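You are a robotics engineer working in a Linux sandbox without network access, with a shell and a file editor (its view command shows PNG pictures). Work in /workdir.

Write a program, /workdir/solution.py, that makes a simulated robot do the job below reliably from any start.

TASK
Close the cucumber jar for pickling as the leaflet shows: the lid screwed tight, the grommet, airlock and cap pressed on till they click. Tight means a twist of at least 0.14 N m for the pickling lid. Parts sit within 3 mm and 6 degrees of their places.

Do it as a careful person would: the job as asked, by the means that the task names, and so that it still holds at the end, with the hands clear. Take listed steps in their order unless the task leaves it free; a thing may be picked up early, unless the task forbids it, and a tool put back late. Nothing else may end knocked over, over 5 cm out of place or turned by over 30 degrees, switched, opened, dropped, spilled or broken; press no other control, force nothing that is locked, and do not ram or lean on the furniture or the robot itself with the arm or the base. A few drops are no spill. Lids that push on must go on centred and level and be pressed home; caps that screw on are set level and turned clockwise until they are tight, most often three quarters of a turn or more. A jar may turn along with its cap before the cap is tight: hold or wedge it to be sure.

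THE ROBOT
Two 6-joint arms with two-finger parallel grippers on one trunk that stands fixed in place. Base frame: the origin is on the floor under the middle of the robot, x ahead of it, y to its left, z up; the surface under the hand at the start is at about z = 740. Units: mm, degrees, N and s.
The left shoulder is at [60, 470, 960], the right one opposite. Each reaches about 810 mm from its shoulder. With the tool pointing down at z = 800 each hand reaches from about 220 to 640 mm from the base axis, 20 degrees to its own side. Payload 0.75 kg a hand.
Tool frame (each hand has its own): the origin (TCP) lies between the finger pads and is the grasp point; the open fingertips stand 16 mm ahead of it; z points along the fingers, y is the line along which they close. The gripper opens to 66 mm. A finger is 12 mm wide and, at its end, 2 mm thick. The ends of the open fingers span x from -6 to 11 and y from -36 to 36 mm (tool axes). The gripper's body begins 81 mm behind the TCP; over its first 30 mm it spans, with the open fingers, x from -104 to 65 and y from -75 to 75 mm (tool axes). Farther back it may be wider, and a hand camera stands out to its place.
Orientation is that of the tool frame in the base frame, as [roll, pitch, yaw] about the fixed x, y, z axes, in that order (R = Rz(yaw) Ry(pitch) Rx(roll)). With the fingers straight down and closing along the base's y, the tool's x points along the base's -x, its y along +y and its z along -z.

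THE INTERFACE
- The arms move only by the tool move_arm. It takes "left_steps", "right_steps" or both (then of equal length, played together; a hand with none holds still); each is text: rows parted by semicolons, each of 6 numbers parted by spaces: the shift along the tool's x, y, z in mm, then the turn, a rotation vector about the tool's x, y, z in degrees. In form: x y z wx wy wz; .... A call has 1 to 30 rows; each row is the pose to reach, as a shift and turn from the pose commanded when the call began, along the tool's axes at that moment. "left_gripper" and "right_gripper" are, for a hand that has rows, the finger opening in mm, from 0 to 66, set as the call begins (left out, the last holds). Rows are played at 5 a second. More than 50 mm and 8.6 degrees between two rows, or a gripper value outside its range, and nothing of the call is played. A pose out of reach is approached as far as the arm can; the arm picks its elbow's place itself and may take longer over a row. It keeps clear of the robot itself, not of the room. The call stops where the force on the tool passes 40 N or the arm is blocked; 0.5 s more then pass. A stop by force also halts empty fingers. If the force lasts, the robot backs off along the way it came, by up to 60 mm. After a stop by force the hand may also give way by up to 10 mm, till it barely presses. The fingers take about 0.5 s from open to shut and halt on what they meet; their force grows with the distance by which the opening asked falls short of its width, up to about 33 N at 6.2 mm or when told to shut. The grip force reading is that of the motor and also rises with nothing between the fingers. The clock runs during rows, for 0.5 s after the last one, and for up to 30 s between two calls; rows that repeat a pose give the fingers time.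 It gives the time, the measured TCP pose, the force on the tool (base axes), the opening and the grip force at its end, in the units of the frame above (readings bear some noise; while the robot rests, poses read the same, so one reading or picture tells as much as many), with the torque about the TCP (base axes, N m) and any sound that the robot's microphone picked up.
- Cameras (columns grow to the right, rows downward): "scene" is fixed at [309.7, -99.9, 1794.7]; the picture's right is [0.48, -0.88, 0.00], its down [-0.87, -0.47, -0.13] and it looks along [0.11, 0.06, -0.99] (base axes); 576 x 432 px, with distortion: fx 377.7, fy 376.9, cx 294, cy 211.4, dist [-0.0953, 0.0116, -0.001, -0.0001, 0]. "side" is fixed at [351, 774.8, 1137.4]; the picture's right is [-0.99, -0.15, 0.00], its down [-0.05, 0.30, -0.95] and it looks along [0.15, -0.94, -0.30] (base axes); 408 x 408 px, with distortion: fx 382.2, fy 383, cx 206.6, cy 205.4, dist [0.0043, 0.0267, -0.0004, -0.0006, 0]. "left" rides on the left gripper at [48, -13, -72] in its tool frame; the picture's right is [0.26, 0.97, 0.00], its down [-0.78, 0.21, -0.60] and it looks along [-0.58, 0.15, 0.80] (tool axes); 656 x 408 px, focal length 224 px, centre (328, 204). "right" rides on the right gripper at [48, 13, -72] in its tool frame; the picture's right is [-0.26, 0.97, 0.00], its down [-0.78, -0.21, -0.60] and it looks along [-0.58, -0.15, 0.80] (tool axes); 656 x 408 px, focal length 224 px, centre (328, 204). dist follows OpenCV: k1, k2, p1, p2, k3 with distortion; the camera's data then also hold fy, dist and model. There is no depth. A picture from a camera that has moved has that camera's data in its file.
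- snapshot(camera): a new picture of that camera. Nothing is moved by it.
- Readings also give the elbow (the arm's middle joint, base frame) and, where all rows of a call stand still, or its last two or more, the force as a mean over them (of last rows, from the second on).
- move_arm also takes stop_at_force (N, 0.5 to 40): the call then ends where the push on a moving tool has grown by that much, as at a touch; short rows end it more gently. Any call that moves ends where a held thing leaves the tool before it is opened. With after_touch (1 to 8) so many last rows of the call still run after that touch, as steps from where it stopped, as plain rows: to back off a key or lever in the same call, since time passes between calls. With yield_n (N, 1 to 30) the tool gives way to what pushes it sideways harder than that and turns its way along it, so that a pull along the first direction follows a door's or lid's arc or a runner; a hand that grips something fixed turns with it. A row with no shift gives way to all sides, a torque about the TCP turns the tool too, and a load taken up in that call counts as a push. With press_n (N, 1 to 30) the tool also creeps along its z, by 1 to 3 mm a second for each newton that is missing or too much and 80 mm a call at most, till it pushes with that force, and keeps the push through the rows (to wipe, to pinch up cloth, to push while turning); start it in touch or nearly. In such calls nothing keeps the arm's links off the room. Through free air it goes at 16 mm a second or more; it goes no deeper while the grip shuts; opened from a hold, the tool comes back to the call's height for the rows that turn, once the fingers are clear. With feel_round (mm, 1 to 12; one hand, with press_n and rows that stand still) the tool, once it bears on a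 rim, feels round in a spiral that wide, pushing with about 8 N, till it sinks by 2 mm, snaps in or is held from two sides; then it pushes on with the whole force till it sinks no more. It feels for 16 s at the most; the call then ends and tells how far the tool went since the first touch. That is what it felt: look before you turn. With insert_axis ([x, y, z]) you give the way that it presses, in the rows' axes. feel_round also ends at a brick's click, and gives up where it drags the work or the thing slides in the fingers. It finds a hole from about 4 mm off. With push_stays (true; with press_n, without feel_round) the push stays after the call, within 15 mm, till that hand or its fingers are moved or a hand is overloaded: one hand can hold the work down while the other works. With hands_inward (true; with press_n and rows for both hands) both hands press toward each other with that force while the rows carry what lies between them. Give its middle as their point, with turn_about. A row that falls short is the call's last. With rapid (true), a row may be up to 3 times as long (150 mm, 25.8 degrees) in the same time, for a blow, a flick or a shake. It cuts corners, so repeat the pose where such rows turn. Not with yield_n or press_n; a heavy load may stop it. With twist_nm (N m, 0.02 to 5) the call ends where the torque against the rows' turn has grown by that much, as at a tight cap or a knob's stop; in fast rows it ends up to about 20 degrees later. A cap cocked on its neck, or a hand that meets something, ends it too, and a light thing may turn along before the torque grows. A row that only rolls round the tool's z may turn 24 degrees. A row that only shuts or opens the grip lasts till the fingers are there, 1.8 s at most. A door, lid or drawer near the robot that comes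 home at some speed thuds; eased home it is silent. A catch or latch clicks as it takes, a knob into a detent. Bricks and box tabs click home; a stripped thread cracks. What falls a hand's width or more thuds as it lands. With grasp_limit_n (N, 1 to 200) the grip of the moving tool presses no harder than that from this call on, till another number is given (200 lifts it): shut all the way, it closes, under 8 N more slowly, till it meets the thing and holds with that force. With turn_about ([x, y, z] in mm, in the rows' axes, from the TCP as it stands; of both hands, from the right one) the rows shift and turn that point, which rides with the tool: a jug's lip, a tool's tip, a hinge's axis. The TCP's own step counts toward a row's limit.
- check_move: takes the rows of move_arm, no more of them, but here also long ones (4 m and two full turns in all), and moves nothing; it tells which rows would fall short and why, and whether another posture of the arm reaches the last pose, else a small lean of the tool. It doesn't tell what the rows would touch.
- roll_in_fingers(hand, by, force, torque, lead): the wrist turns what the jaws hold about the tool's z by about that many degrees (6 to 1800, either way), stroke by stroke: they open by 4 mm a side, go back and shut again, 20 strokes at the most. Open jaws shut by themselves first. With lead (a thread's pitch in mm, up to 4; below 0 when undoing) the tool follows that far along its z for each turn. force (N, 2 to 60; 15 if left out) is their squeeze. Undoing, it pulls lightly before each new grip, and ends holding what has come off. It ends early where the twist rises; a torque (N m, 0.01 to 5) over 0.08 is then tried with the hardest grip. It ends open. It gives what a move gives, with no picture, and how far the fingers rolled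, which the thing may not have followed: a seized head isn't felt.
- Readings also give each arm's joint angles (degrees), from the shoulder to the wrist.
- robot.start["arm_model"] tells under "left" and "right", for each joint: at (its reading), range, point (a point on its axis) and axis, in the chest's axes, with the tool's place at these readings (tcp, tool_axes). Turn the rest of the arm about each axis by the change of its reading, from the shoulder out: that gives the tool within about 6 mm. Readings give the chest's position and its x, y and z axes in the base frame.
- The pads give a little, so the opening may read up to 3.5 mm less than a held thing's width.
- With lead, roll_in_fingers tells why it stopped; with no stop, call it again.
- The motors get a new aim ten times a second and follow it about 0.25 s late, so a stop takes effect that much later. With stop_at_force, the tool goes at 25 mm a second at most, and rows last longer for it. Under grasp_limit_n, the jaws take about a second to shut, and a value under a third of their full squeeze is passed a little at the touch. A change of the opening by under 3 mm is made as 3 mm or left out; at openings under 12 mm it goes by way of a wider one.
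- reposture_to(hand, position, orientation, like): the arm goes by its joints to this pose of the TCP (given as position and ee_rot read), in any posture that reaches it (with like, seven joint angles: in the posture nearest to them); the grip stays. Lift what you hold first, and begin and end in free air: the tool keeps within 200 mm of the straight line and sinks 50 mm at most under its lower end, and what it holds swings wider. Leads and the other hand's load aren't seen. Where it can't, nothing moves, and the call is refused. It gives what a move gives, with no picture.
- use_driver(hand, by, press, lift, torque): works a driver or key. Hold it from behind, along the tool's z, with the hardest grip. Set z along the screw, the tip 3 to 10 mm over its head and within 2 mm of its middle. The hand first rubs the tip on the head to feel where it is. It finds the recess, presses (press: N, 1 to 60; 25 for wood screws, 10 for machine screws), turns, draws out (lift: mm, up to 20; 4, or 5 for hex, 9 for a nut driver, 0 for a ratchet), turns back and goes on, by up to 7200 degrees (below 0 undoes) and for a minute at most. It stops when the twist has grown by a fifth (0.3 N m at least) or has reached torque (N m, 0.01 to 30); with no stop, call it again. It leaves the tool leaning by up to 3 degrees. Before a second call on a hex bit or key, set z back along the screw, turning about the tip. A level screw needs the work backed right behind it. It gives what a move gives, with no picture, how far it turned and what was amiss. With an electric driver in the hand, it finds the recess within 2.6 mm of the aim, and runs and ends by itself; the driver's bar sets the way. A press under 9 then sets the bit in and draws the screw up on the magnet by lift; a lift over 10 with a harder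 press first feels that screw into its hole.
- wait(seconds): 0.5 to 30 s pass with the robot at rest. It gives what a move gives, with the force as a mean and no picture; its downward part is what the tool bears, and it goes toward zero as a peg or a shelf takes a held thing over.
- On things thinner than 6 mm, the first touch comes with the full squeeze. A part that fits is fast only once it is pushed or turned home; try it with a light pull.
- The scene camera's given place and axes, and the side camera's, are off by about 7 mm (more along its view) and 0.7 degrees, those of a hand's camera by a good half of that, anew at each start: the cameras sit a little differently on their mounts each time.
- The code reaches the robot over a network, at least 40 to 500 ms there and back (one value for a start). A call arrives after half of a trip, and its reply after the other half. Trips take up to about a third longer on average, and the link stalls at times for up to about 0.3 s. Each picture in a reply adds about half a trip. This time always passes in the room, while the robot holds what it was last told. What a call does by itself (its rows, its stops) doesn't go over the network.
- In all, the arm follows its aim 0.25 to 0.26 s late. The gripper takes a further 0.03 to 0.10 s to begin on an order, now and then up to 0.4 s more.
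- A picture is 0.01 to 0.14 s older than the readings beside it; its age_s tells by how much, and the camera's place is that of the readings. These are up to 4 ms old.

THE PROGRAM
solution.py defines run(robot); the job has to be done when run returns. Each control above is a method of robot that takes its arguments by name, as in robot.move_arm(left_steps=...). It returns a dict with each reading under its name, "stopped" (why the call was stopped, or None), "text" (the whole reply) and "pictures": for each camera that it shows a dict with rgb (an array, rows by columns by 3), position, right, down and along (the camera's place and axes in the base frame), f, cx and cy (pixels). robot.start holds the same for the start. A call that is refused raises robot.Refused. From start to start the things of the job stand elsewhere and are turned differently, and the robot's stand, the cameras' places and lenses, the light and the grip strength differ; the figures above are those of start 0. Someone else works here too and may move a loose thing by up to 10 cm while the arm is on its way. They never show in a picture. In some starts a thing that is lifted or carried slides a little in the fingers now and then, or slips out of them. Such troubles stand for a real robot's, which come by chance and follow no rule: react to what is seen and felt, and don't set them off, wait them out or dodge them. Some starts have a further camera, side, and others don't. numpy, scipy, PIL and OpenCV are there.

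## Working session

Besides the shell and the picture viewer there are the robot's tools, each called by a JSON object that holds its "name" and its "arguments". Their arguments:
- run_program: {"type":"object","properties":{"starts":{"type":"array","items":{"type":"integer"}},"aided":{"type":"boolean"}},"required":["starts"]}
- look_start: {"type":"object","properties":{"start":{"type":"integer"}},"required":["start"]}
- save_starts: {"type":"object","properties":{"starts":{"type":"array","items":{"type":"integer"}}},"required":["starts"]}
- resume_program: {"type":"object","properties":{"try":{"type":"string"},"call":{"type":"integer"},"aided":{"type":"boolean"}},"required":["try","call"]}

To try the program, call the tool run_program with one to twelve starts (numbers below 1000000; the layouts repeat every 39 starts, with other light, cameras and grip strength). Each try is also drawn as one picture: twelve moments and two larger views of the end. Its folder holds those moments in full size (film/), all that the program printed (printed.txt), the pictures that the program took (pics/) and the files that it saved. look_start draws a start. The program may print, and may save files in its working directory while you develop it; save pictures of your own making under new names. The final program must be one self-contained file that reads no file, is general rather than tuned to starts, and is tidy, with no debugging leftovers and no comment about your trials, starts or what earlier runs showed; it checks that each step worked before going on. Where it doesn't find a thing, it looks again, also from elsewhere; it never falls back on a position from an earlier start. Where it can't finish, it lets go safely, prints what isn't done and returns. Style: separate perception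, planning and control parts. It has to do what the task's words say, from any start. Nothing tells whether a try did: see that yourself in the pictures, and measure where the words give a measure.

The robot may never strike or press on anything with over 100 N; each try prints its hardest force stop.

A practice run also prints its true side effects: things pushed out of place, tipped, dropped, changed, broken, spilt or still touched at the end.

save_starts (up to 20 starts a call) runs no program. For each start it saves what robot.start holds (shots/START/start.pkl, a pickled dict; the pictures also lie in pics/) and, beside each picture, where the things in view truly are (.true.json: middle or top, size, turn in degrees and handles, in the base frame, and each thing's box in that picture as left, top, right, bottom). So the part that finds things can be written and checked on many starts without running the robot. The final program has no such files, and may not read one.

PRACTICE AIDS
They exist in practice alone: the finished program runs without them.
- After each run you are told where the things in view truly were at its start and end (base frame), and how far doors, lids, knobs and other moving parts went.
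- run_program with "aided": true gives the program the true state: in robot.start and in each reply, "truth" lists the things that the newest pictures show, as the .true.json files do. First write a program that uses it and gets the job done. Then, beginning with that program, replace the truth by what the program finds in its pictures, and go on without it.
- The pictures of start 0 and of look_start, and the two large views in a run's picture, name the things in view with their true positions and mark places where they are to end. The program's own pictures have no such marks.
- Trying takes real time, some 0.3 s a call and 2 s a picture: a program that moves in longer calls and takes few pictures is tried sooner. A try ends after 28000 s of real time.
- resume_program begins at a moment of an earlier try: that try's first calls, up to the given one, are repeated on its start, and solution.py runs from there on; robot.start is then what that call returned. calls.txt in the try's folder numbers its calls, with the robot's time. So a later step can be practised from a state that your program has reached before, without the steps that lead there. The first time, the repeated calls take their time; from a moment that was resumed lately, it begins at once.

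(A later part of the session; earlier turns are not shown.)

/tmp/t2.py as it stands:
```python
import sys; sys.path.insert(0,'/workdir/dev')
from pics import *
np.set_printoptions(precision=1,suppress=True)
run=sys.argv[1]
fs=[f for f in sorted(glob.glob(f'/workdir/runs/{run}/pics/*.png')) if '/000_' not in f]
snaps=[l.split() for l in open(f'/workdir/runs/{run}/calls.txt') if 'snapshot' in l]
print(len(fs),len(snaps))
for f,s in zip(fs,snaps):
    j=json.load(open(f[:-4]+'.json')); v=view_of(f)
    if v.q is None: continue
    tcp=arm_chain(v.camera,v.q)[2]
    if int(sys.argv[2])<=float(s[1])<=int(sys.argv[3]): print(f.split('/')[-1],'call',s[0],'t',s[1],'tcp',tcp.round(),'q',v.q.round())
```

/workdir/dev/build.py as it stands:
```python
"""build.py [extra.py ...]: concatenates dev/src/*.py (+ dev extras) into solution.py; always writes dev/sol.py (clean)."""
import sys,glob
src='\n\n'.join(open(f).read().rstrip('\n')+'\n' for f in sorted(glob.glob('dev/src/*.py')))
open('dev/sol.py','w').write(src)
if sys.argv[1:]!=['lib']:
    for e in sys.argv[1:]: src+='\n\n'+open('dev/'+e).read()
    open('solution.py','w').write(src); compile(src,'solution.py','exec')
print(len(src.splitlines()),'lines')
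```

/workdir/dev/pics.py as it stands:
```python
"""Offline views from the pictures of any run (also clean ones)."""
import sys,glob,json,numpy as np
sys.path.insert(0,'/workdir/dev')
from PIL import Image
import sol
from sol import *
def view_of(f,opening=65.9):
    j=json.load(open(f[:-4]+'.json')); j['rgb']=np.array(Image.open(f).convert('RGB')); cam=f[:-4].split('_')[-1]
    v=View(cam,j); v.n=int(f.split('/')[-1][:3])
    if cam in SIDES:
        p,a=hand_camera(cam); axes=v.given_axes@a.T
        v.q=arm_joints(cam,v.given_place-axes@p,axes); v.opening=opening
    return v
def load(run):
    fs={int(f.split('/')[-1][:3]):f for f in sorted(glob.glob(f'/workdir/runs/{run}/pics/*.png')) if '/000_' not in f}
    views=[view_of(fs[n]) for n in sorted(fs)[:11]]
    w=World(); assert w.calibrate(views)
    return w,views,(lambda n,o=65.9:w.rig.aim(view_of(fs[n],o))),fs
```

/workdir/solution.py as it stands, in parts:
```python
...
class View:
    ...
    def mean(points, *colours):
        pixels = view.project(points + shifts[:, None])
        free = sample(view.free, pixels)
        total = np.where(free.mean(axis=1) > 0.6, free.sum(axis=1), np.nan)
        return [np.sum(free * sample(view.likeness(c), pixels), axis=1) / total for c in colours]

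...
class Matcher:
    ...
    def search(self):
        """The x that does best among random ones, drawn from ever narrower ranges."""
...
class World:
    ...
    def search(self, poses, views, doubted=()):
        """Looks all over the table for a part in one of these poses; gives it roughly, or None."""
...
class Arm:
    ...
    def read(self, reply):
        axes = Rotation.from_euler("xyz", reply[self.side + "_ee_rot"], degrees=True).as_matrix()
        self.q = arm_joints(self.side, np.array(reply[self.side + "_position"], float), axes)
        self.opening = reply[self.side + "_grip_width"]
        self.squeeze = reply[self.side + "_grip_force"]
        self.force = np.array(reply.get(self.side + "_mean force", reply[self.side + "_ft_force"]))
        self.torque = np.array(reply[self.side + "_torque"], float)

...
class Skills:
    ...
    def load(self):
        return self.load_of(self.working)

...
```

```bash
cd /workdir && cp solution.py dev/solution_d1b377c1.py && cat /tmp/jolt.py; cat > dev/t_drift2.py <<'EOF'
import pickle,re,numpy as np
np.set_printoptions(precision=2,suppress=True,linewidth=170)
out=pickle.load(open('/tmp/drift.pkl','rb'))
names=['CHECKPOINT lid','SCREW','CHECKPOINT grommet','CHECKPOINT airlock','CHECKPOINT float','CHECKPOINT cap']
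D=[];R=[]
for run,st,S in out:
    log=open(f'/workdir/runs/{run}/log.txt').read()
    ms=[re.search(r'^ *(\d+) +[\d.]+ '+n,log,re.M) for n in names]
    if not all(ms): continue
    b=[int(m[1]) for m in ms]+[10**6]
    st0=np.array(st[1].split(),float)
    pts=[st0]
    for n in b:
        k=np.searchsorted(S[:,0],n,side='right')-1
        pts.append(S[max(k,0),1:3])
    D.append(np.array(pts)); R.append(run)
D=np.array(D); print(len(D),'samples per run',np.mean([len(S) for _,_,S in out]))
print('ms offset at stray, lid, screw, grommet, airlock, float, cap, end',np.mean(np.sum(D**2,axis=2),axis=0))
print('ms change',np.mean(np.sum(np.diff(D,axis=1)**2,axis=2),axis=0))
for r,d in zip(R,D):
    if np.linalg.norm(d[-1])>1.9 or np.linalg.norm(np.diff(d[1:],axis=0),axis=1).max()>1.9: print(r,*['(%d,%d)'%tuple(x) for x in d[1:]])
EOF
python3 dev/t_drift2.py
```

```text
import pickle,sys,numpy as np
run,a,b=sys.argv[1],int(sys.argv[2]),int(sys.argv[3])
h=open(f'/workdir/runs/{run}/rec.pkl','rb'); i=0
L={}
for l in open(f'/workdir/runs/{run}/log.txt'):
    try: L.setdefault(int(l.split()[0]),[]).append(l.strip())
    except: pass
while i<=b:
    nm,kw,r=pickle.load(h); T={t['name']:t for t in (r.get('truth') or [])}
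    if i>=a:
        j,w=T.get('cucumber jar'),T.get('pickling weight')
        s=(j and w) and 'jar %s y%d t%d w %s'%(j['centre'],j['yaw'],j['tilt'],(np.array(w['centre'])-j['centre'])[:2])
        print(i,s,'|',' ; '.join(' '.join(x.split()[2:]) for x in L.get(i,[]) if 'fit' not in x)[:135])
    i+=1
70 samples per run 245.125
ms offset at stray, lid, screw, grommet, airlock, float, cap, end [0.58 0.97 0.83 1.36 1.33 1.43 1.43 1.4 ]
ms change [0.54 0.6  1.01 0.17 0.19 0.   0.06]
036_start1071 (0,1) (0,1) (0,1) (0,1) (0,2) (0,2) (0,2)
036_start51 (0,0) (0,0) (2,0) (2,0) (2,0) (2,0) (2,0)
038_start60 (0,1) (0,0) (-1,2) (-1,2) (-1,2) (-1,2) (-1,2)
038_start61 (1,-1) (0,-1) (0,-2) (0,-2) (0,-2) (0,-2) (0,-2)
038_start62 (1,1) (1,1) (0,2) (0,2) (0,2) (0,2) (0,2)
038_start63 (0,2) (-1,2) (1,2) (1,2) (1,2) (1,2) (0,2)
039_start64 (-1,-1) (-1,0) (-2,1) (-2,1) (-2,1) (-2,1) (-2,1)
051_start106 (-1,0) (-1,0) (-1,0) (-1,0) (0,2) (0,2) (0,2)
051_start107 (-1,0) (-1,1) (1,2) (1,2) (1,2) (1,2) (1,2)
052_start108 (-1,0) (0,0) (0,0) (2,0) (2,0) (2,0) (2,0)
```

```bash
cd /workdir && cat > dev/t_drift3.py <<'EOF'
import pickle,re,sys,numpy as np
out=pickle.load(open('/tmp/drift.pkl','rb'))
res=[]
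for run,st,S in out:
    L={}
    for l in open(f'/workdir/runs/{run}/log.txt'):
        try: L.setdefault(int(l.split()[0]),[]).append(l.strip())
        except: pass
    log=open(f'/workdir/runs/{run}/log.txt').read()
    n0=int(re.search(r'^ *(\d+) +[\d.]+ CHECKPOINT lid',log,re.M)[1])
    h=open(f'/workdir/runs/{run}/rec.pkl','rb'); i=0; rows=[]
    while True:
        try: nm,kw,r=pickle.load(h)
        except Exception: break
        T={t['name']:t for t in (r.get('truth') or [])}
        if i>=n0:
            g=lambda n:(T[n]['centre']+[T[n]['yaw'],T[n]['tilt']]+T[n]['foot_top_z']) if n in T else [np.nan]*7
            k={a:(b if not a.endswith('steps') else b.count(';')+1) for a,b in kw.items()}
            rows.append((i,nm,k,np.array([g('cucumber jar'),g('pickling weight'),g('pickle press'),g('pickling lid')],float),{a:b for a,b in r.items() if 'force' in a or 'position' in a or 'grip' in a},L.get(i,[])))
        i+=1
    res.append((run,rows))
pickle.dump(res,open('/tmp/drift3.pkl','wb'))
EOF
python3 dev/t_drift3.py && cat > /tmp/show.py <<'EOF'
import pickle,sys,numpy as np
res=dict(pickle.load(open('/tmp/drift3.pkl','rb')))
rows=res[sys.argv[1]]; on=False
for i,nm,k,T,r,L in rows:
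    s=' '.join(L)
    if 'SCREW' in s: on=True
    if 'CHECKPOINT grommet' in s: break
    if on and nm=='move_arm':
        side='left' if 'left_steps' in k else 'right'
        print(i,'jar',T[0,:2].astype(int),'y%d t%d'%tuple(T[0,3:5]),'z',T[0,5:].astype(int),'w',(T[1,:2]-T[0,:2]).astype(int),'y%d'%((T[1,3]-T[0,3])%360),'lid',(T[3,:2]-T[0,:2]).astype(int),'F',r[side+'_ft_force'],'g',r[side+'_grip_width'],k[side+'_steps'],'tw' if 'twist_nm' in k else '')
EOF
python3 /tmp/show.py 038_start60 2>&1 | head -60
```

```text
113 jar [542 198] y72 t0 z [740 905] w [0 0] y152 lid [0 0] F [-7.2, 3.6, -2.4] g 55.0 13 
115 jar [542 198] y72 t0 z [740 905] w [0 0] y152 lid [0 0] F [4.9, -2.5, 0.8] g 55.0 3 
116 jar [542 198] y72 t0 z [740 905] w [0 0] y152 lid [0 0] F [4.1, -2.5, 1.8] g 55.0 3 
117 jar [542 198] y72 t0 z [740 905] w [0 0] y152 lid [0 0] F [3.4, -2.0, 0.6] g 55.0 2 
118 jar [542 197] y72 t0 z [740 905] w [-1  1] y152 lid [0 0] F [4.1, -2.4, 5.7] g 39.5 4 
119 jar [542 197] y72 t0 z [740 905] w [-1  1] y152 lid [0 0] F [-8.8, 5.4, 7.4] g 39.2 21 tw
120 jar [542 197] y72 t0 z [740 905] w [-1  2] y152 lid [0 0] F [-4.8, 3.0, 0.2] g 39.2 3 
121 jar [542 197] y72 t0 z [740 905] w [-1  2] y152 lid [0 0] F [-3.3, 1.8, -1.4] g 55.2 2 
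122 jar [542 197] y72 t0 z [740 905] w [-1  2] y152 lid [0 0] F [-7.3, 5.0, -2.1] g 55.2 21 
124 jar [542 197] y72 t0 z [740 905] w [-1  2] y152 lid [0 0] F [7.5, -5.8, 0.9] g 55.2 2 
125 jar [542 197] y72 t0 z [740 905] w [-1  2] y152 lid [0 0] F [3.0, -1.0, 0.3] g 55.2 2 
126 jar [542 197] y72 t0 z [740 905] w [-1  2] y152 lid [0 0] F [4.9, -3.3, 0.8] g 55.2 2 
127 jar [542 197] y72 t0 z [740 905] w [-1  2] y152 lid [0 0] F [6.9, -3.6, 1.1] g 55.1 2 
128 jar [542 197] y72 t0 z [740 905] w [-1  2] y152 lid [0 0] F [1.4, -1.6, -1.2] g 55.2 2 
129 jar [542 197] y72 t0 z [740 905] w [-1  2] y152 lid [0 0] F [8.2, -5.2, 1.7] g 55.2 2 
130 jar [542 197] y72 t0 z [740 905] w [-1  2] y152 lid [0 0] F [6.7, -3.4, 0.2] g 39.8 4 
131 jar [542 197] y72 t0 z [740 905] w [-1  2] y152 lid [0 0] F [-5.5, 3.0, 7.4] g 39.8 21 tw
132 jar [542 197] y72 t0 z [740 905] w [-1  2] y152 lid [0 0] F [3.6, -1.9, 4.8] g 39.8 3 
133 jar [542 197] y72 t0 z [740 905] w [-1  2] y152 lid [0 0] F [3.8, -2.2, 1.1] g 54.8 2 
134 jar [542 197] y72 t0 z [740 905] w [-1  2] y152 lid [0 0] F [-6.9, 3.7, -0.6] g 54.8 21 
136 jar [542 197] y72 t0 z [740 905] w [-1  2] y152 lid [0 0] F [8.4, -4.9, 0.6] g 54.8 2 
137 jar [542 197] y72 t0 z [740 905] w [-1  2] y152 lid [0 0] F [7.1, -3.5, 0.2] g 54.8 2 
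138 jar [542 197] y72 t0 z [740 905] w [-1  2] y152 lid [0 0] F [7.2, -4.4, 0.1] g 54.8 2 
139 jar [542 197] y72 t0 z [740 905] w [-1  2] y152 lid [0 0] F [7.5, -5.9, 1.4] g 54.8 2 
140 jar [542 197] y72 t0 z [740 905] w [-1  1] y152 lid [1 0] F [5.8, -4.3, -0.5] g 40.2 4 
141 jar [542 197] y72 t0 z [740 905] w [-1  2] y152 lid [0 0] F [-8.4, 3.9, 4.6] g 40.0 21 tw
142 jar [542 197] y72 t0 z [740 905] w [-1  2] y152 lid [0 0] F [-5.1, 2.5, 13.0] g 39.2 5 
143 jar [542 197] y72 t0 z [740 905] w [-1  2] y152 lid [0 0] F [-0.2, 0.0, 1.0] g 39.2 3 
144 jar [542 197] y72 t0 z [740 905] w [-1  2] y152 lid [0 0] F [2.0, -1.2, -0.2] g 55.2 2 
145 jar [542 197] y72 t0 z [740 905] w [-1  2] y152 lid [0 0] F [-7.5, 5.3, -1.3] g 55.2 22 
147 jar [542 197] y72 t0 z [740 905] w [-1  2] y152 lid [0 0] F [3.8, -1.7, 1.0] g 55.2 2 
148 jar [542 197] y72 t0 z [740 905] w [-1  2] y152 lid [0 0] F [4.0, -2.0, 1.5] g 55.2 3 
149 jar [542 197] y72 t0 z [740 905] w [-1  2] y152 lid [0 0] F [-3.8, 2.3, -0.7] g 40.8 4 
150 jar [542 197] y72 t0 z [740 905] w [-1  2] y152 lid [0 0] F [2.0, -0.6, 17.2] g 40.7 5 
151 jar [542 197] y72 t0 z [740 905] w [-1  2] y152 lid [0 0] F [0.8, -0.4, 3.5] g 40.6 3 
152 jar [542 197] y72 t0 z [740 905] w [-1  2] y152 lid [0 0] F [1.9, -1.3, 0.4] g 54.6 2 
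153 jar [542 197] y72 t0 z [740 905] w [-1  2] y152 lid [0 0] F [-6.3, 4.6, -1.1] g 54.6 3 
154 jar [542 197] y72 t0 z [740 905] w [-1  2] y152 lid [0 0] F [-6.4, 3.8, -1.9] g 49.6 3 
```

```bash
cd /workdir && cat > dev/t_drift4.py <<'EOF'
import pickle,numpy as np,collections
res=pickle.load(open('/tmp/drift3.pkl','rb'))
A=collections.defaultdict(list)
for run,rows in res:
    stage='lid'; prev=None; held=False
    for i,nm,k,T,r,L in rows:
        s=' '.join(L)
        if nm=='move_arm' and prev is not None and np.isfinite(T[:2,0]).all() and np.isfinite(prev[:2,0]).all():
            side='left' if 'left_steps' in k else 'right'; g=k.get(side+'_gripper'); w=r[side+'_grip_width']
            kind='close' if g==0 else 'open' if g is not None and held else 'turn' if 'twist_nm' in k else ('held%d'%min(k[side+'_steps'],6) if held else 'free')
            d=(T[1,:2]-T[0,:2])-(prev[1,:2]-prev[0,:2]); dw=T[1,:2]-prev[1,:2]; dj=T[0,:2]-prev[0,:2]
            A[stage,kind].append((d@d,dw@dw,dj@dj,T[0,4],abs((T[1,3]-T[0,3]-prev[1,3]+prev[0,3]+180)%360-180),d@d>=4))
        if nm=='move_arm':
            side='left' if 'left_steps' in k else 'right'; held=r[side+'_grip_force']>2.5
        for key,name in (('SCREW','screw'),('CHECKPOINT grommet','grommet'),('CHECKPOINT airlock','airlock'),('CHECKPOINT float','later')):
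            if key in s: stage=name
        prev=T
for k,v in A.items():
    v=np.array(v,float)
    if v[:,0].sum()>1: print(k,len(v),'sum d2 per run %.2f  dw2 %.2f dj2 %.2f tilted %d yawslip %.1f big %d'%(v[:,0].sum()/70,v[:,1].sum()/70,v[:,2].sum()/70,(v[:,3]>0).sum(),v[:,4].sum()/70,v[:,5].sum()))
EOF
python3 dev/t_drift4.py; for r in 036_start51 038_start63 039_start64 051_start107; do echo $r; python3 /tmp/show.py $r | awk '{k=$11 $12 $13; if (k!=p) print; p=k}' | head -12; done
```

```text
('lid', 'held3') 151 sum d2 per run 0.23  dw2 0.21 dj2 0.13 tilted 1 yawslip 0.0 big 0
('lid', 'held2') 540 sum d2 per run 1.00  dw2 1.07 dj2 0.90 tilted 7 yawslip 0.1 big 0
('lid', 'open') 83 sum d2 per run 0.10  dw2 0.10 dj2 0.09 tilted 0 yawslip 0.0 big 0
('screw', 'close') 284 sum d2 per run 1.27  dw2 0.81 dj2 0.71 tilted 1 yawslip 0.2 big 0
('screw', 'turn') 264 sum d2 per run 1.44  dw2 2.21 dj2 1.74 tilted 5 yawslip 0.5 big 0
('screw', 'held3') 284 sum d2 per run 0.24  dw2 0.20 dj2 0.07 tilted 4 yawslip 0.2 big 0
('screw', 'open') 284 sum d2 per run 0.36  dw2 0.43 dj2 0.13 tilted 0 yawslip 0.1 big 1
('screw', 'held5') 141 sum d2 per run 0.57  dw2 0.70 dj2 0.73 tilted 0 yawslip 0.3 big 0
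('grommet', 'free') 1907 sum d2 per run 0.11  dw2 0.11 dj2 0.06 tilted 1 yawslip 0.0 big 0
('grommet', 'open') 76 sum d2 per run 0.14  dw2 0.14 dj2 0.00 tilted 0 yawslip 0.0 big 1
('airlock', 'held4') 460 sum d2 per run 0.13  dw2 0.04 dj2 0.09 tilted 0 yawslip 0.0 big 0
('airlock', 'held2') 833 sum d2 per run 0.19  dw2 0.14 dj2 0.04 tilted 0 yawslip 0.0 big 0
('airlock', 'held3') 315 sum d2 per run 0.17  dw2 0.11 dj2 0.06 tilted 0 yawslip 0.0 big 0
('airlock', 'open') 89 sum d2 per run 0.06  dw2 0.10 dj2 0.01 tilted 0 yawslip 0.0 big 0
('later', 'free') 2424 sum d2 per run 0.14  dw2 0.07 dj2 0.07 tilted 0 yawslip 0.0 big 0
('later', 'held2') 1313 sum d2 per run 0.21  dw2 0.21 dj2 0.11 tilted 0 yawslip 0.0 big 0
('later', 'held3') 242 sum d2 per run 0.03  dw2 0.03 dj2 0.00 tilted 0 yawslip 0.0 big 0
('later', 'open') 150 sum d2 per run 0.03  dw2 0.03 dj2 0.00 tilted 0 yawslip 0.0 big 0
036_start51
141 jar [386 -48] y1 t0 z [740 905] w [0 0] y201 lid [ 0 -1] F [0.3, 1.0, 1.0] g 54.9 12 
162 jar [386 -48] y1 t0 z [740 905] w [1 0] y201 lid [0 0] F [2.8, 2.3, 12.4] g 39.4 21 tw
174 jar [386 -48] y1 t0 z [740 905] w [0 0] y201 lid [ 0 -1] F [1.0, 1.4, -0.1] g 40.6 4 
175 jar [386 -49] y0 t0 z [740 905] w [1 0] y201 lid [0 0] F [0.6, -1.0, 14.5] g 39.8 5 
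183 jar [387 -51] y-4 t0 z [740 905] w [1 1] y202 lid [0 0] F [-0.8, 0.9, 3.2] g 40.4 21 tw
185 jar [386 -51] y-9 t0 z [740 905] w [2 0] y202 lid [0 0] F [3.3, 2.1, 19.0] g 38.9 5 
038_start63
118 jar [ 298 -121] y33 t0 z [740 905] w [-1  2] y146 lid [0 0] F [-1.9, -2.5, -1.3] g 54.9 13 
123 jar [ 298 -121] y33 t0 z [740 905] w [0 2] y146 lid [0 0] F [0.0, -0.1, 9.3] g 40.3 21 tw
130 jar [ 297 -121] y33 t0 z [740 905] w [1 2] y146 lid [0 0] F [1.7, 1.4, 5.4] g 40.7 4 
039_start64
110 jar [512  59] y7 t0 z [740 905] w [-1  0] y187 lid [0 0] F [-2.6, 2.6, -0.7] g 54.8 8 
115 jar [513  59] y7 t1 z [740 906] w [ 0 -1] y186 lid [ 1 -1] F [-8.5, 6.5, 10.9] g 40.7 11 tw
116 jar [513  59] y7 t1 z [740 907] w [ 0 -2] y186 lid [ 1 -1] F [-7.4, 6.3, 3.5] g 40.7 3 
117 jar [512  59] y7 t0 z [740 905] w [-2  0] y186 lid [0 0] F [-6.2, 5.1, -0.4] g 54.8 2 
125 jar [513  59] y6 t1 z [740 907] w [-1 -1] y187 lid [ 1 -1] F [-8.2, 5.5, 10.1] g 40.5 11 tw
127 jar [513  60] y6 t0 z [740 905] w [-2 -1] y187 lid [0 0] F [-0.6, 1.2, 0.8] g 54.5 2 
133 jar [513  59] y6 t0 z [740 905] w [-2  0] y187 lid [0 0] F [-0.5, -0.5, 0.0] g 40.6 4 
134 jar [513  59] y6 t0 z [740 905] w [-2  1] y187 lid [0 0] F [-7.6, 5.6, 9.8] g 40.6 11 tw
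135 jar [513  59] y6 t0 z [740 905] w [-3  1] y187 lid [0 0] F [-0.6, -0.2, 4.0] g 40.6 3 
154 jar [513  59] y6 t0 z [740 905] w [-2  1] y187 lid [0 0] F [0.9, -1.5, 4.2] g 40.7 4 
155 jar [514  59] y5 t1 z [740 906] w [-2  0] y187 lid [ 1 -1] F [-7.9, 7.8, 9.6] g 40.6 11 tw
157 jar [513  59] y5 t0 z [740 905] w [-2  1] y187 lid [0 0] F [-4.5, 4.7, -0.6] g 54.6 2 
051_start107
130 jar [459 -73] y-9 t0 z [740 905] w [-1  1] y332 lid [0 0] F [2.9, 0.5, 1.7] g 50.2 18 
157 jar [459 -73] y-9 t0 z [740 905] w [0 1] y332 lid [0 0] F [0.8, 0.1, 2.1] g 40.9 21 tw
161 jar [459 -73] y-9 t0 z [740 905] w [1 2] y332 lid [0 0] F [5.6, 7.5, 4.2] g 55.1 2 
```

```bash
cd /workdir && python3 /tmp/t2.py 070_start271 60 440 | cut -c1-120; echo; python3 /tmp/t2.py 061_start260 90 330 | cut -c1-120
```

```text
87 87
037_right.png call 31 t 63.2 tcp [414.  -9. 829.] q [54. 49. 58. -4. 65.  0.]
040_right.png call 33 t 67.3 tcp [ 554. -238. 1038.] q [ 26.  36.  41.  -3.  94. -11.]
044_right.png call 36 t 71.7 tcp [ 503. -131.  957.] q [39. 37. 55. -4. 79.  1.]
060_right.png call 49 t 87.6 tcp [ 503. -132.  907.] q [39. 36. 66. -5. 66.  0.]
074_right.png call 61 t 102.5 tcp [ 510. -128. 1010.] q [39. 41. 38. -5. 92.  1.]
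088_right.png call 72 t 118.0 tcp [ 515. -123. 1009.] q [39. 43. 34. -4. 94.  1.]
090_right.png call 74 t 121.9 tcp [405. 117. 872.] q [60. 53. 47. -4. 47.  2.]
094_right.png call 77 t 126.2 tcp [405. 118. 785.] q [60. 61. 48. -3. 38.  1.]
100_right.png call 82 t 132.7 tcp [407. 115. 819.] q [60. 58. 47. -3. 44.  1.]
102_right.png call 84 t 136.2 tcp [ 450.  -79. 1031.] q [46. 18. 78. -4. 53.  3.]
106_right.png call 87 t 140.3 tcp [ 495. -134.  944.] q [ 37.  21.  89.   2.  38. -10.]
121_right.png call 100 t 156.1 tcp [ 497. -129.  902.] q [ 37.  25.  92.   3.  31. -11.]
126_right.png call 105 t 162.9 tcp [ 508. -127.  975.] q [39. 40. 45. -4. 87. -4.]
130_left.png call 108 t 173.9 tcp [587. 126. 843.] q [33. 51. 52. -0. 58. -2.]
132_left.png call 110 t 176.4 tcp [586. 126. 787.] q [33. 56. 54. -0. 52. -2.]
139_left.png call 116 t 184.3 tcp [589. 125. 830.] q [33. 54. 50. -0. 58. -2.]
152_right.png call 127 t 206.8 tcp [339.  52. 836.] q [63. 51. 53. -4. 68. -0.]
154_right.png call 129 t 209.3 tcp [336.  51. 784.] q [63. 54. 56. -4. 61.  0.]
166_right.png call 140 t 224.4 tcp [344.  53. 851.] q [63. 57. 37. -5. 83. -0.]
169_right.png call 142 t 227.2 tcp [345.  64. 869.] q [63. 48. 52. -4. 66. -0.]
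171_right.png call 144 t 229.7 tcp [298.  -8. 864.] q [64. 30. 85. -4. 51.  1.]
173_right.png call 146 t 233.5 tcp [330.  55. 839.] q [ 63.  51.  51.  -0.  71. -41.]
175_right.png call 148 t 235.9 tcp [330.  54. 787.] q [ 63.  56.  53.  -0.  65. -42.]
181_right.png call 153 t 242.6 tcp [331.  54. 828.] q [ 63.  53.  50.  -0.  71. -42.]
183_right.png call 155 t 246.1 tcp [400. -78. 988.] q [ 50.  28.  63.  -2.  82. -29.]
186_right.png call 158 t 250.4 tcp [ 502. -135.  952.] q [ 37.  38.  54.  -1.  81. -41.]
192_right.png call 163 t 256.3 tcp [ 502. -133.  935.] q [ 37.  39.  56.  -0.  79. -41.]
196_right.png call 167 t 261.5 tcp [ 501. -135. 1007.] q [ 37.  39.  42.  -1.  93. -40.]
199_right.png call 169 t 264.9 tcp [ 498. -133.  961.] q [ 39.  42.  45.  -4.  91. -78.]
208_right.png call 177 t 286.1 tcp [ 500. -130.  948.] q [ 39.  43.  45.  -5.  90. -79.]
217_right.png call 185 t 306.9 tcp [ 499. -134.  946.] q [ 39.  42.  47.  -4.  89. -79.]
232_right.png call 198 t 333.6 tcp [ 499. -134.  944.] q [ 39.  42.  47.  -4.  89. -80.]
244_right.png call 210 t 350.2 tcp [ 480. -131.  976.] q [ 41.  38.  49.  -4.  91. -57.]
247_right.png call 212 t 355.3 tcp [ 378. -354.  813.] q [ 23.  30. 101.  -4.  75.   4.]
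249_right.png call 214 t 357.6 tcp [ 374. -355.  766.] q [ 22.  36. 102.  -4.  69.   4.]
255_right.png call 220 t 367.1 tcp [ 374. -357.  813.] q [ 22.  30. 102.  -4.  76.   4.]
257_right.png call 222 t 371.3 tcp [ 501. -222.  992.] q [20. 33. 59. 26. 92. 81.]
261_right.png call 225 t 375.2 tcp [ 503. -148.  941.] q [27. 42. 53. 26. 87. 87.]
268_right.png call 232 t 384.0 tcp [ 503. -148.  968.] q [27. 41. 49. 26. 90. 89.]
282_right.png call 245 t 404.1 tcp [ 506. -132.  989.] q [39. 38. 47. -4. 87.  0.]
285_right.png call 247 t 422.9 tcp [394. -99. 821.] q [  57.   34.   90.  -30.   51. -114.]
287_right.png call 249 t 425.5 tcp [395. -95. 774.] q [  57.   40.   90.  -32.   46. -110.]

75 75
064_left.png call 51 t 91.1 tcp [367. 290. 974.] q [31.  8. 98. -0. 84.  0.]
066_left.png call 53 t 94.8 tcp [525. 343. 834.] q [15. 35. 81. -0. 66. -0.]
070_left.png call 56 t 98.9 tcp [501. 342. 782.] q [16. 38. 89.  0. 56.  1.]
080_left.png call 64 t 109.8 tcp [499. 342. 825.] q [16. 33. 88.  0. 62.  1.]
082_left.png call 66 t 114.0 tcp [341. 195. 993.] q [44. 10. 91.  1. 83. 13.]
086_left.png call 69 t 118.6 tcp [341. 300. 950.] q [ 31.   1. 110.   0.  73.   1.]
102_left.png call 83 t 136.8 tcp [342. 299. 907.] q [ 31.   5. 115.   0.  65.   1.]
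107_left.png call 87 t 142.6 tcp [ 370.  289. 1011.] q [30.  3. 95.  0. 86.  0.]
110_left.png call 89 t 146.8 tcp [518. 129. 841.] q [37. 50. 53.  0. 74.  1.]
112_left.png call 91 t 149.3 tcp [518. 128. 786.] q [37. 54. 55.  1. 67.  1.]
121_left.png call 99 t 160.5 tcp [517. 128. 831.] q [37. 51. 52.  1. 74.  1.]
124_left.png call 101 t 164.2 tcp [316. 197. 965.] q [ 47.   4. 104.   0.  70.  16.]
127_left.png call 104 t 169.1 tcp [340. 300. 950.] q [ 31.  -4. 116.   1.  65.   0.]
134_left.png call 110 t 176.9 tcp [340. 299. 939.] q [ 31.  -3. 117.   0.  63.   0.]
138_left.png call 114 t 182.5 tcp [ 339.  301. 1004.] q [ 31.  -7. 109.   0.  75.   0.]
141_left.png call 116 t 187.0 tcp [340. 303. 961.] q [ 31.  -5. 115.   0.  67.  80.]
155_left.png call 128 t 213.3 tcp [339. 303. 955.] q [ 31.  -4. 116.   1.  66.  80.]
168_left.png call 140 t 237.6 tcp [340. 303. 952.] q [ 31.  -4. 116.   0.  65.  80.]
179_left.png call 149 t 259.3 tcp [340. 303. 948.] q [ 31.  -4. 116.   1.  65.  81.]
188_left.png call 158 t 272.7 tcp [338. 304. 982.] q [ 30.  -6. 112.   1.  71.  71.]
192_right.png call 161 t 283.2 tcp [ 528. -103.  826.] q [38. 54. 48. -0. 71. -1.]
194_right.png call 163 t 285.7 tcp [ 528. -104.  772.] q [38. 59. 50. -1. 66. -1.]
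201_right.png call 169 t 296.0 tcp [ 527. -103.  814.] q [38. 56. 47. -1. 71. -1.]
216_left.png call 182 t 321.8 tcp [329.  38. 819.] q [ 64.  57.  47. -16.  97. -30.]
219_left.png call 185 t 325.6 tcp [328.  44. 768.] q [ 64.  61.  49. -16.  92. -29.]
```

```bash
cd /workdir && printf 'def run(robot):\n    pass\n' > solution.py
```

```text
(no output)
```

{"name": "resume_program", "arguments": {"try": "070_start271", "call": 167}}

```text
start 271: the program ran to its end; ended at 262 s after 0 calls; force stops 0; side effects: none; picture: runs/071_start271/film.png
truly, at the start (base frame, mm): cucumber jar middle [501.0, -141.0, 822.0], turned -97.0 degrees; pickle press middle [414.0, -20.0, 759.0], turned -178.0 degrees; pickling weight middle [416.0, 104.0, 757.0], turned -156.0 degrees; airlock float middle [394.0, -174.0, 761.0], turned 149.0 degrees; pickling lid middle [590.0, 125.0, 758.0], turned -84.0 degrees; grommet middle [361.0, -359.0, 748.0], turned -12.0 degrees; airlock middle [379.0, -116.0, 757.0], turned -84.0 degrees; airlock cap middle [611.0, -4.0, 746.0], turned 82.0 degrees; airlock block middle [550.0, -250.0, 754.0], turned -90.0 degrees
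truly, at the end (base frame, mm): cucumber jar middle [500.0, -141.0, 822.0], turned -97.0 degrees; pickle press middle [501.0, -140.0, 881.0], turned 165.0 degrees; pickling weight middle [500.0, -140.0, 883.0], turned -171.0 degrees; airlock float middle [394.0, -174.0, 761.0], turned 149.0 degrees; pickling lid middle [500.0, -141.0, 917.0], turned -135.0 degrees; grommet middle [361.0, -359.0, 748.0], turned -12.0 degrees; airlock middle [379.0, -116.0, 757.0], turned -84.0 degrees; airlock cap middle [611.0, -4.0, 746.0], turned 82.0 degrees; airlock block middle [550.0, -250.0, 754.0], turned -90.0 degrees; pickling leaflet middle [767.0, -140.0, 873.0], turned -94.0 degrees
```

{"name": "resume_program", "arguments": {"try": "070_start271", "call": 210}}

```text
start 271: the program ran to its end; ended at 350 s after 0 calls; force stops 0; side effects: none; picture: runs/072_start271/film.png
truly, at the start (base frame, mm): cucumber jar middle [501.0, -141.0, 822.0], turned -97.0 degrees; pickle press middle [414.0, -20.0, 759.0], turned -178.0 degrees; pickling weight middle [416.0, 104.0, 757.0], turned -156.0 degrees; airlock float middle [394.0, -174.0, 761.0], turned 149.0 degrees; pickling lid middle [590.0, 125.0, 758.0], turned -84.0 degrees; grommet middle [361.0, -359.0, 748.0], turned -12.0 degrees; airlock middle [379.0, -116.0, 757.0], turned -84.0 degrees; airlock cap middle [611.0, -4.0, 746.0], turned 82.0 degrees; airlock block middle [550.0, -250.0, 754.0], turned -90.0 degrees
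truly, at the end (base frame, mm): cucumber jar middle [500.0, -143.0, 822.0], turned -100.0 degrees; pickle press middle [502.0, -141.0, 881.0], turned 162.0 degrees; pickling weight middle [502.0, -141.0, 883.0], turned -173.0 degrees; airlock float middle [394.0, -174.0, 761.0], turned 149.0 degrees; pickling lid middle [500.0, -143.0, 909.0], turned 132.0 degrees; grommet middle [361.0, -359.0, 748.0], turned -12.0 degrees; airlock middle [379.0, -116.0, 757.0], turned -84.0 degrees; airlock cap middle [611.0, -4.0, 746.0], turned 82.0 degrees; airlock block middle [550.0, -250.0, 754.0], turned -90.0 degrees; pickling leaflet middle [767.0, -140.0, 873.0], turned -94.0 degrees
```

{"name": "resume_program", "arguments": {"try": "061_start260", "call": 114}}

```text
start 260: the program ran to its end; ended at 183 s after 0 calls; force stops 0; side effects: none; picture: runs/073_start260/film.png
truly, at the start (base frame, mm): cucumber jar middle [338.0, 306.0, 822.0], turned -80.0 degrees; pickle press middle [373.0, 134.0, 759.0], turned -51.0 degrees; pickling weight middle [497.0, 345.0, 757.0], turned 53.0 degrees; airlock float middle [562.0, -247.0, 761.0], turned -145.0 degrees; pickling lid middle [518.0, 134.0, 758.0], turned -80.0 degrees; grommet middle [526.0, -103.0, 748.0], turned 114.0 degrees; airlock middle [471.0, -35.0, 757.0], turned 111.0 degrees; airlock cap middle [356.0, -91.0, 746.0], turned 2.0 degrees; airlock block middle [500.0, -200.0, 754.0], turned -90.0 degrees; pickling leaflet middle [738.0, -135.0, 873.0], turned -90.0 degrees
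truly, at the end (base frame, mm): cucumber jar middle [338.0, 306.0, 823.0], turned -80.0 degrees; pickle press middle [338.0, 307.0, 881.0], turned -39.0 degrees; pickling weight middle [338.0, 308.0, 883.0], turned 38.0 degrees; airlock float middle [562.0, -247.0, 761.0], turned -145.0 degrees; pickling lid middle [338.0, 306.0, 917.0], turned -73.0 degrees; grommet middle [526.0, -103.0, 748.0], turned 114.0 degrees; airlock middle [471.0, -35.0, 757.0], turned 111.0 degrees; airlock cap middle [356.0, -91.0, 746.0], turned 2.0 degrees
```

{"name": "resume_program", "arguments": {"try": "061_start260", "call": 158}}

```text
start 260: the program ran to its end; ended at 273 s after 0 calls; force stops 0; side effects: none; picture: runs/074_start260/film.png
truly, at the start (base frame, mm): cucumber jar middle [338.0, 306.0, 822.0], turned -80.0 degrees; pickle press middle [373.0, 134.0, 759.0], turned -51.0 degrees; pickling weight middle [497.0, 345.0, 757.0], turned 53.0 degrees; airlock float middle [562.0, -247.0, 761.0], turned -145.0 degrees; pickling lid middle [518.0, 134.0, 758.0], turned -80.0 degrees; grommet middle [526.0, -103.0, 748.0], turned 114.0 degrees; airlock middle [471.0, -35.0, 757.0], turned 111.0 degrees; airlock cap middle [356.0, -91.0, 746.0], turned 2.0 degrees; airlock block middle [500.0, -200.0, 754.0], turned -90.0 degrees; pickling leaflet middle [738.0, -135.0, 873.0], turned -90.0 degrees
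truly, at the end (base frame, mm): cucumber jar middle [337.0, 307.0, 823.0], turned -86.0 degrees; pickle press middle [337.0, 307.0, 881.0], turned -43.0 degrees; pickling weight middle [337.0, 308.0, 883.0], turned 33.0 degrees; airlock float middle [562.0, -247.0, 761.0], turned -145.0 degrees; pickling lid middle [337.0, 307.0, 909.0], turned -169.0 degrees; grommet middle [526.0, -103.0, 748.0], turned 114.0 degrees; airlock middle [471.0, -35.0, 757.0], turned 111.0 degrees; airlock cap middle [356.0, -91.0, 746.0], turned 2.0 degrees
```

```bash
cd /workdir && cat solution.py; python3 /tmp/t2.py 061_start260 325 700 | cut -c1-110; cat runs/061_start260/printed.txt
```

```text
def run(robot):
    pass
75 75
219_left.png call 185 t 325.6 tcp [328.  44. 768.] q [ 64.  61.  49. -16.  92. -29.]
223_left.png call 189 t 333.3 tcp [327.  45. 813.] q [ 64.  57.  49. -17.  96. -30.]
225_left.png call 191 t 337.2 tcp [368. 220. 989.] q [ 38.  26.  70.   2. 110.   8.]
229_left.png call 194 t 341.8 tcp [342. 297. 947.] q [32. 16. 95. -1. 96.  2.]
239_left.png call 204 t 354.9 tcp [343. 298. 976.] q [ 32.  14.  92.  -1. 101.   2.]
251_left.png call 215 t 370.9 tcp [339. 300. 993.] q [ 31. -10. 115.   1.  67.   0.]
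254_left.png call 217 t 388.2 tcp [441. -51. 827.] q [ 61.  57.  47. -29.  58. -77.]
256_left.png call 219 t 391.1 tcp [441. -50. 773.] q [ 61.  62.  48. -31.  53. -73.]
260_left.png call 223 t 397.0 tcp [438. -46. 812.] q [ 61.  58.  49. -29.  57. -76.]
262_left.png call 225 t 402.1 tcp [ 313.  408. 1055.] q [  -2.   -2.  101.   22.  110. -139.]
265_left.png call 228 t 406.7 tcp [ 339.  308. 1012.] q [   7.   18.   96.   43.  113. -133.]
273_left.png call 235 t 415.3 tcp [ 341.  309. 1005.] q [   7.   19.   96.   42.  112. -134.]
275_left.png call 237 t 417.5 tcp [ 339.  308. 1015.] q [   7.   18.   96.   43.  113. -133.]
286_left.png call 247 t 430.5 tcp [342. 308. 989.] q [   8.   22.   95.   40.  112. -136.]
298_left.png call 259 t 450.0 tcp [ 341.  307. 1067.] q [  13.    6.   89.   30.  108. -123.]
302_right.png call 262 t 462.2 tcp [ 563. -247.  850.] q [24. 46. 58. -1. 75. -0.]
304_right.png call 264 t 464.8 tcp [ 564. -247.  796.] q [24. 51. 60. -1. 69. -0.]
308_right.png call 268 t 470.9 tcp [ 564. -246.  840.] q [24. 47. 58. -1. 75. -0.]
319_left.png call 278 t 492.6 tcp [335. -12. 848.] q [60. 45. 60.  1. 71. -1.]
321_left.png call 280 t 495.1 tcp [333.  -8. 795.] q [60. 49. 64.  0. 64. -0.]
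328_left.png call 287 t 505.2 tcp [334.  -9. 841.] q [60. 46. 61.  1. 71. -0.]
331_left.png call 289 t 509.8 tcp [ 335.  300. 1075.] q [31. -7. 96.  0. 91.  1.]
334_left.png call 292 t 513.3 tcp [ 336.  301. 1060.] q [31. -8. 99.  1. 88.  1.]
348_left.png call 306 t 531.1 tcp [ 336.  301. 1037.] q [ 31.  -8. 104.   1.  82.   1.]
352_left.png call 310 t 536.6 tcp [ 364.  291. 1087.] q [30. -2. 88.  1. 93. -0.]
355_left.png call 312 t 541.6 tcp [ 355. -100.  830.] q [62. 54. 50.  1. 54.  1.]
357_left.png call 314 t 544.1 tcp [352. -96. 775.] q [62. 58. 53.  1. 48.  1.]
365_left.png call 322 t 556.5 tcp [352. -95. 820.] q [62. 54. 53.  1. 53.  1.]
367_left.png call 324 t 560.9 tcp [ 280.  276. 1082.] q [ 43. -25. 113.  -2.  73.  12.]
370_left.png call 327 t 565.0 tcp [ 333.  303. 1037.] q [ 30. -20. 117.   2.  63.  -1.]
377_left.png call 333 t 572.9 tcp [ 335.  303. 1029.] q [ 30. -20. 118.   2.  61.   0.]
381_left.png call 337 t 578.1 tcp [ 333.  303. 1067.] q [ 30. -21. 112.   2.  68.  -0.]
397_left.png call 352 t 600.1 tcp [ 339.  299. 1068.] q [ 31. -12. 102.   1.  81.  -0.]
press: in place
weight: in place
lid: tight, with a twist of 0.66 N m read at the wrist
lid: in place
grommet: in place
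airlock: in place
float: in place
cap: in place
```

```bash
cd /workdir && python3 dev/build.py && md5sum solution.py && wc -l solution.py && ls && ls runs 2>/dev/null | tail -5
```

```text
2451 lines
d1b377c1ecdca0e2bf2808bafce8c350  solution.py
2451 solution.py
dev
fits
pics
runs
shots
solution.py
start0
v
070_start272
071_start271
072_start271
073_start260
074_start260
```

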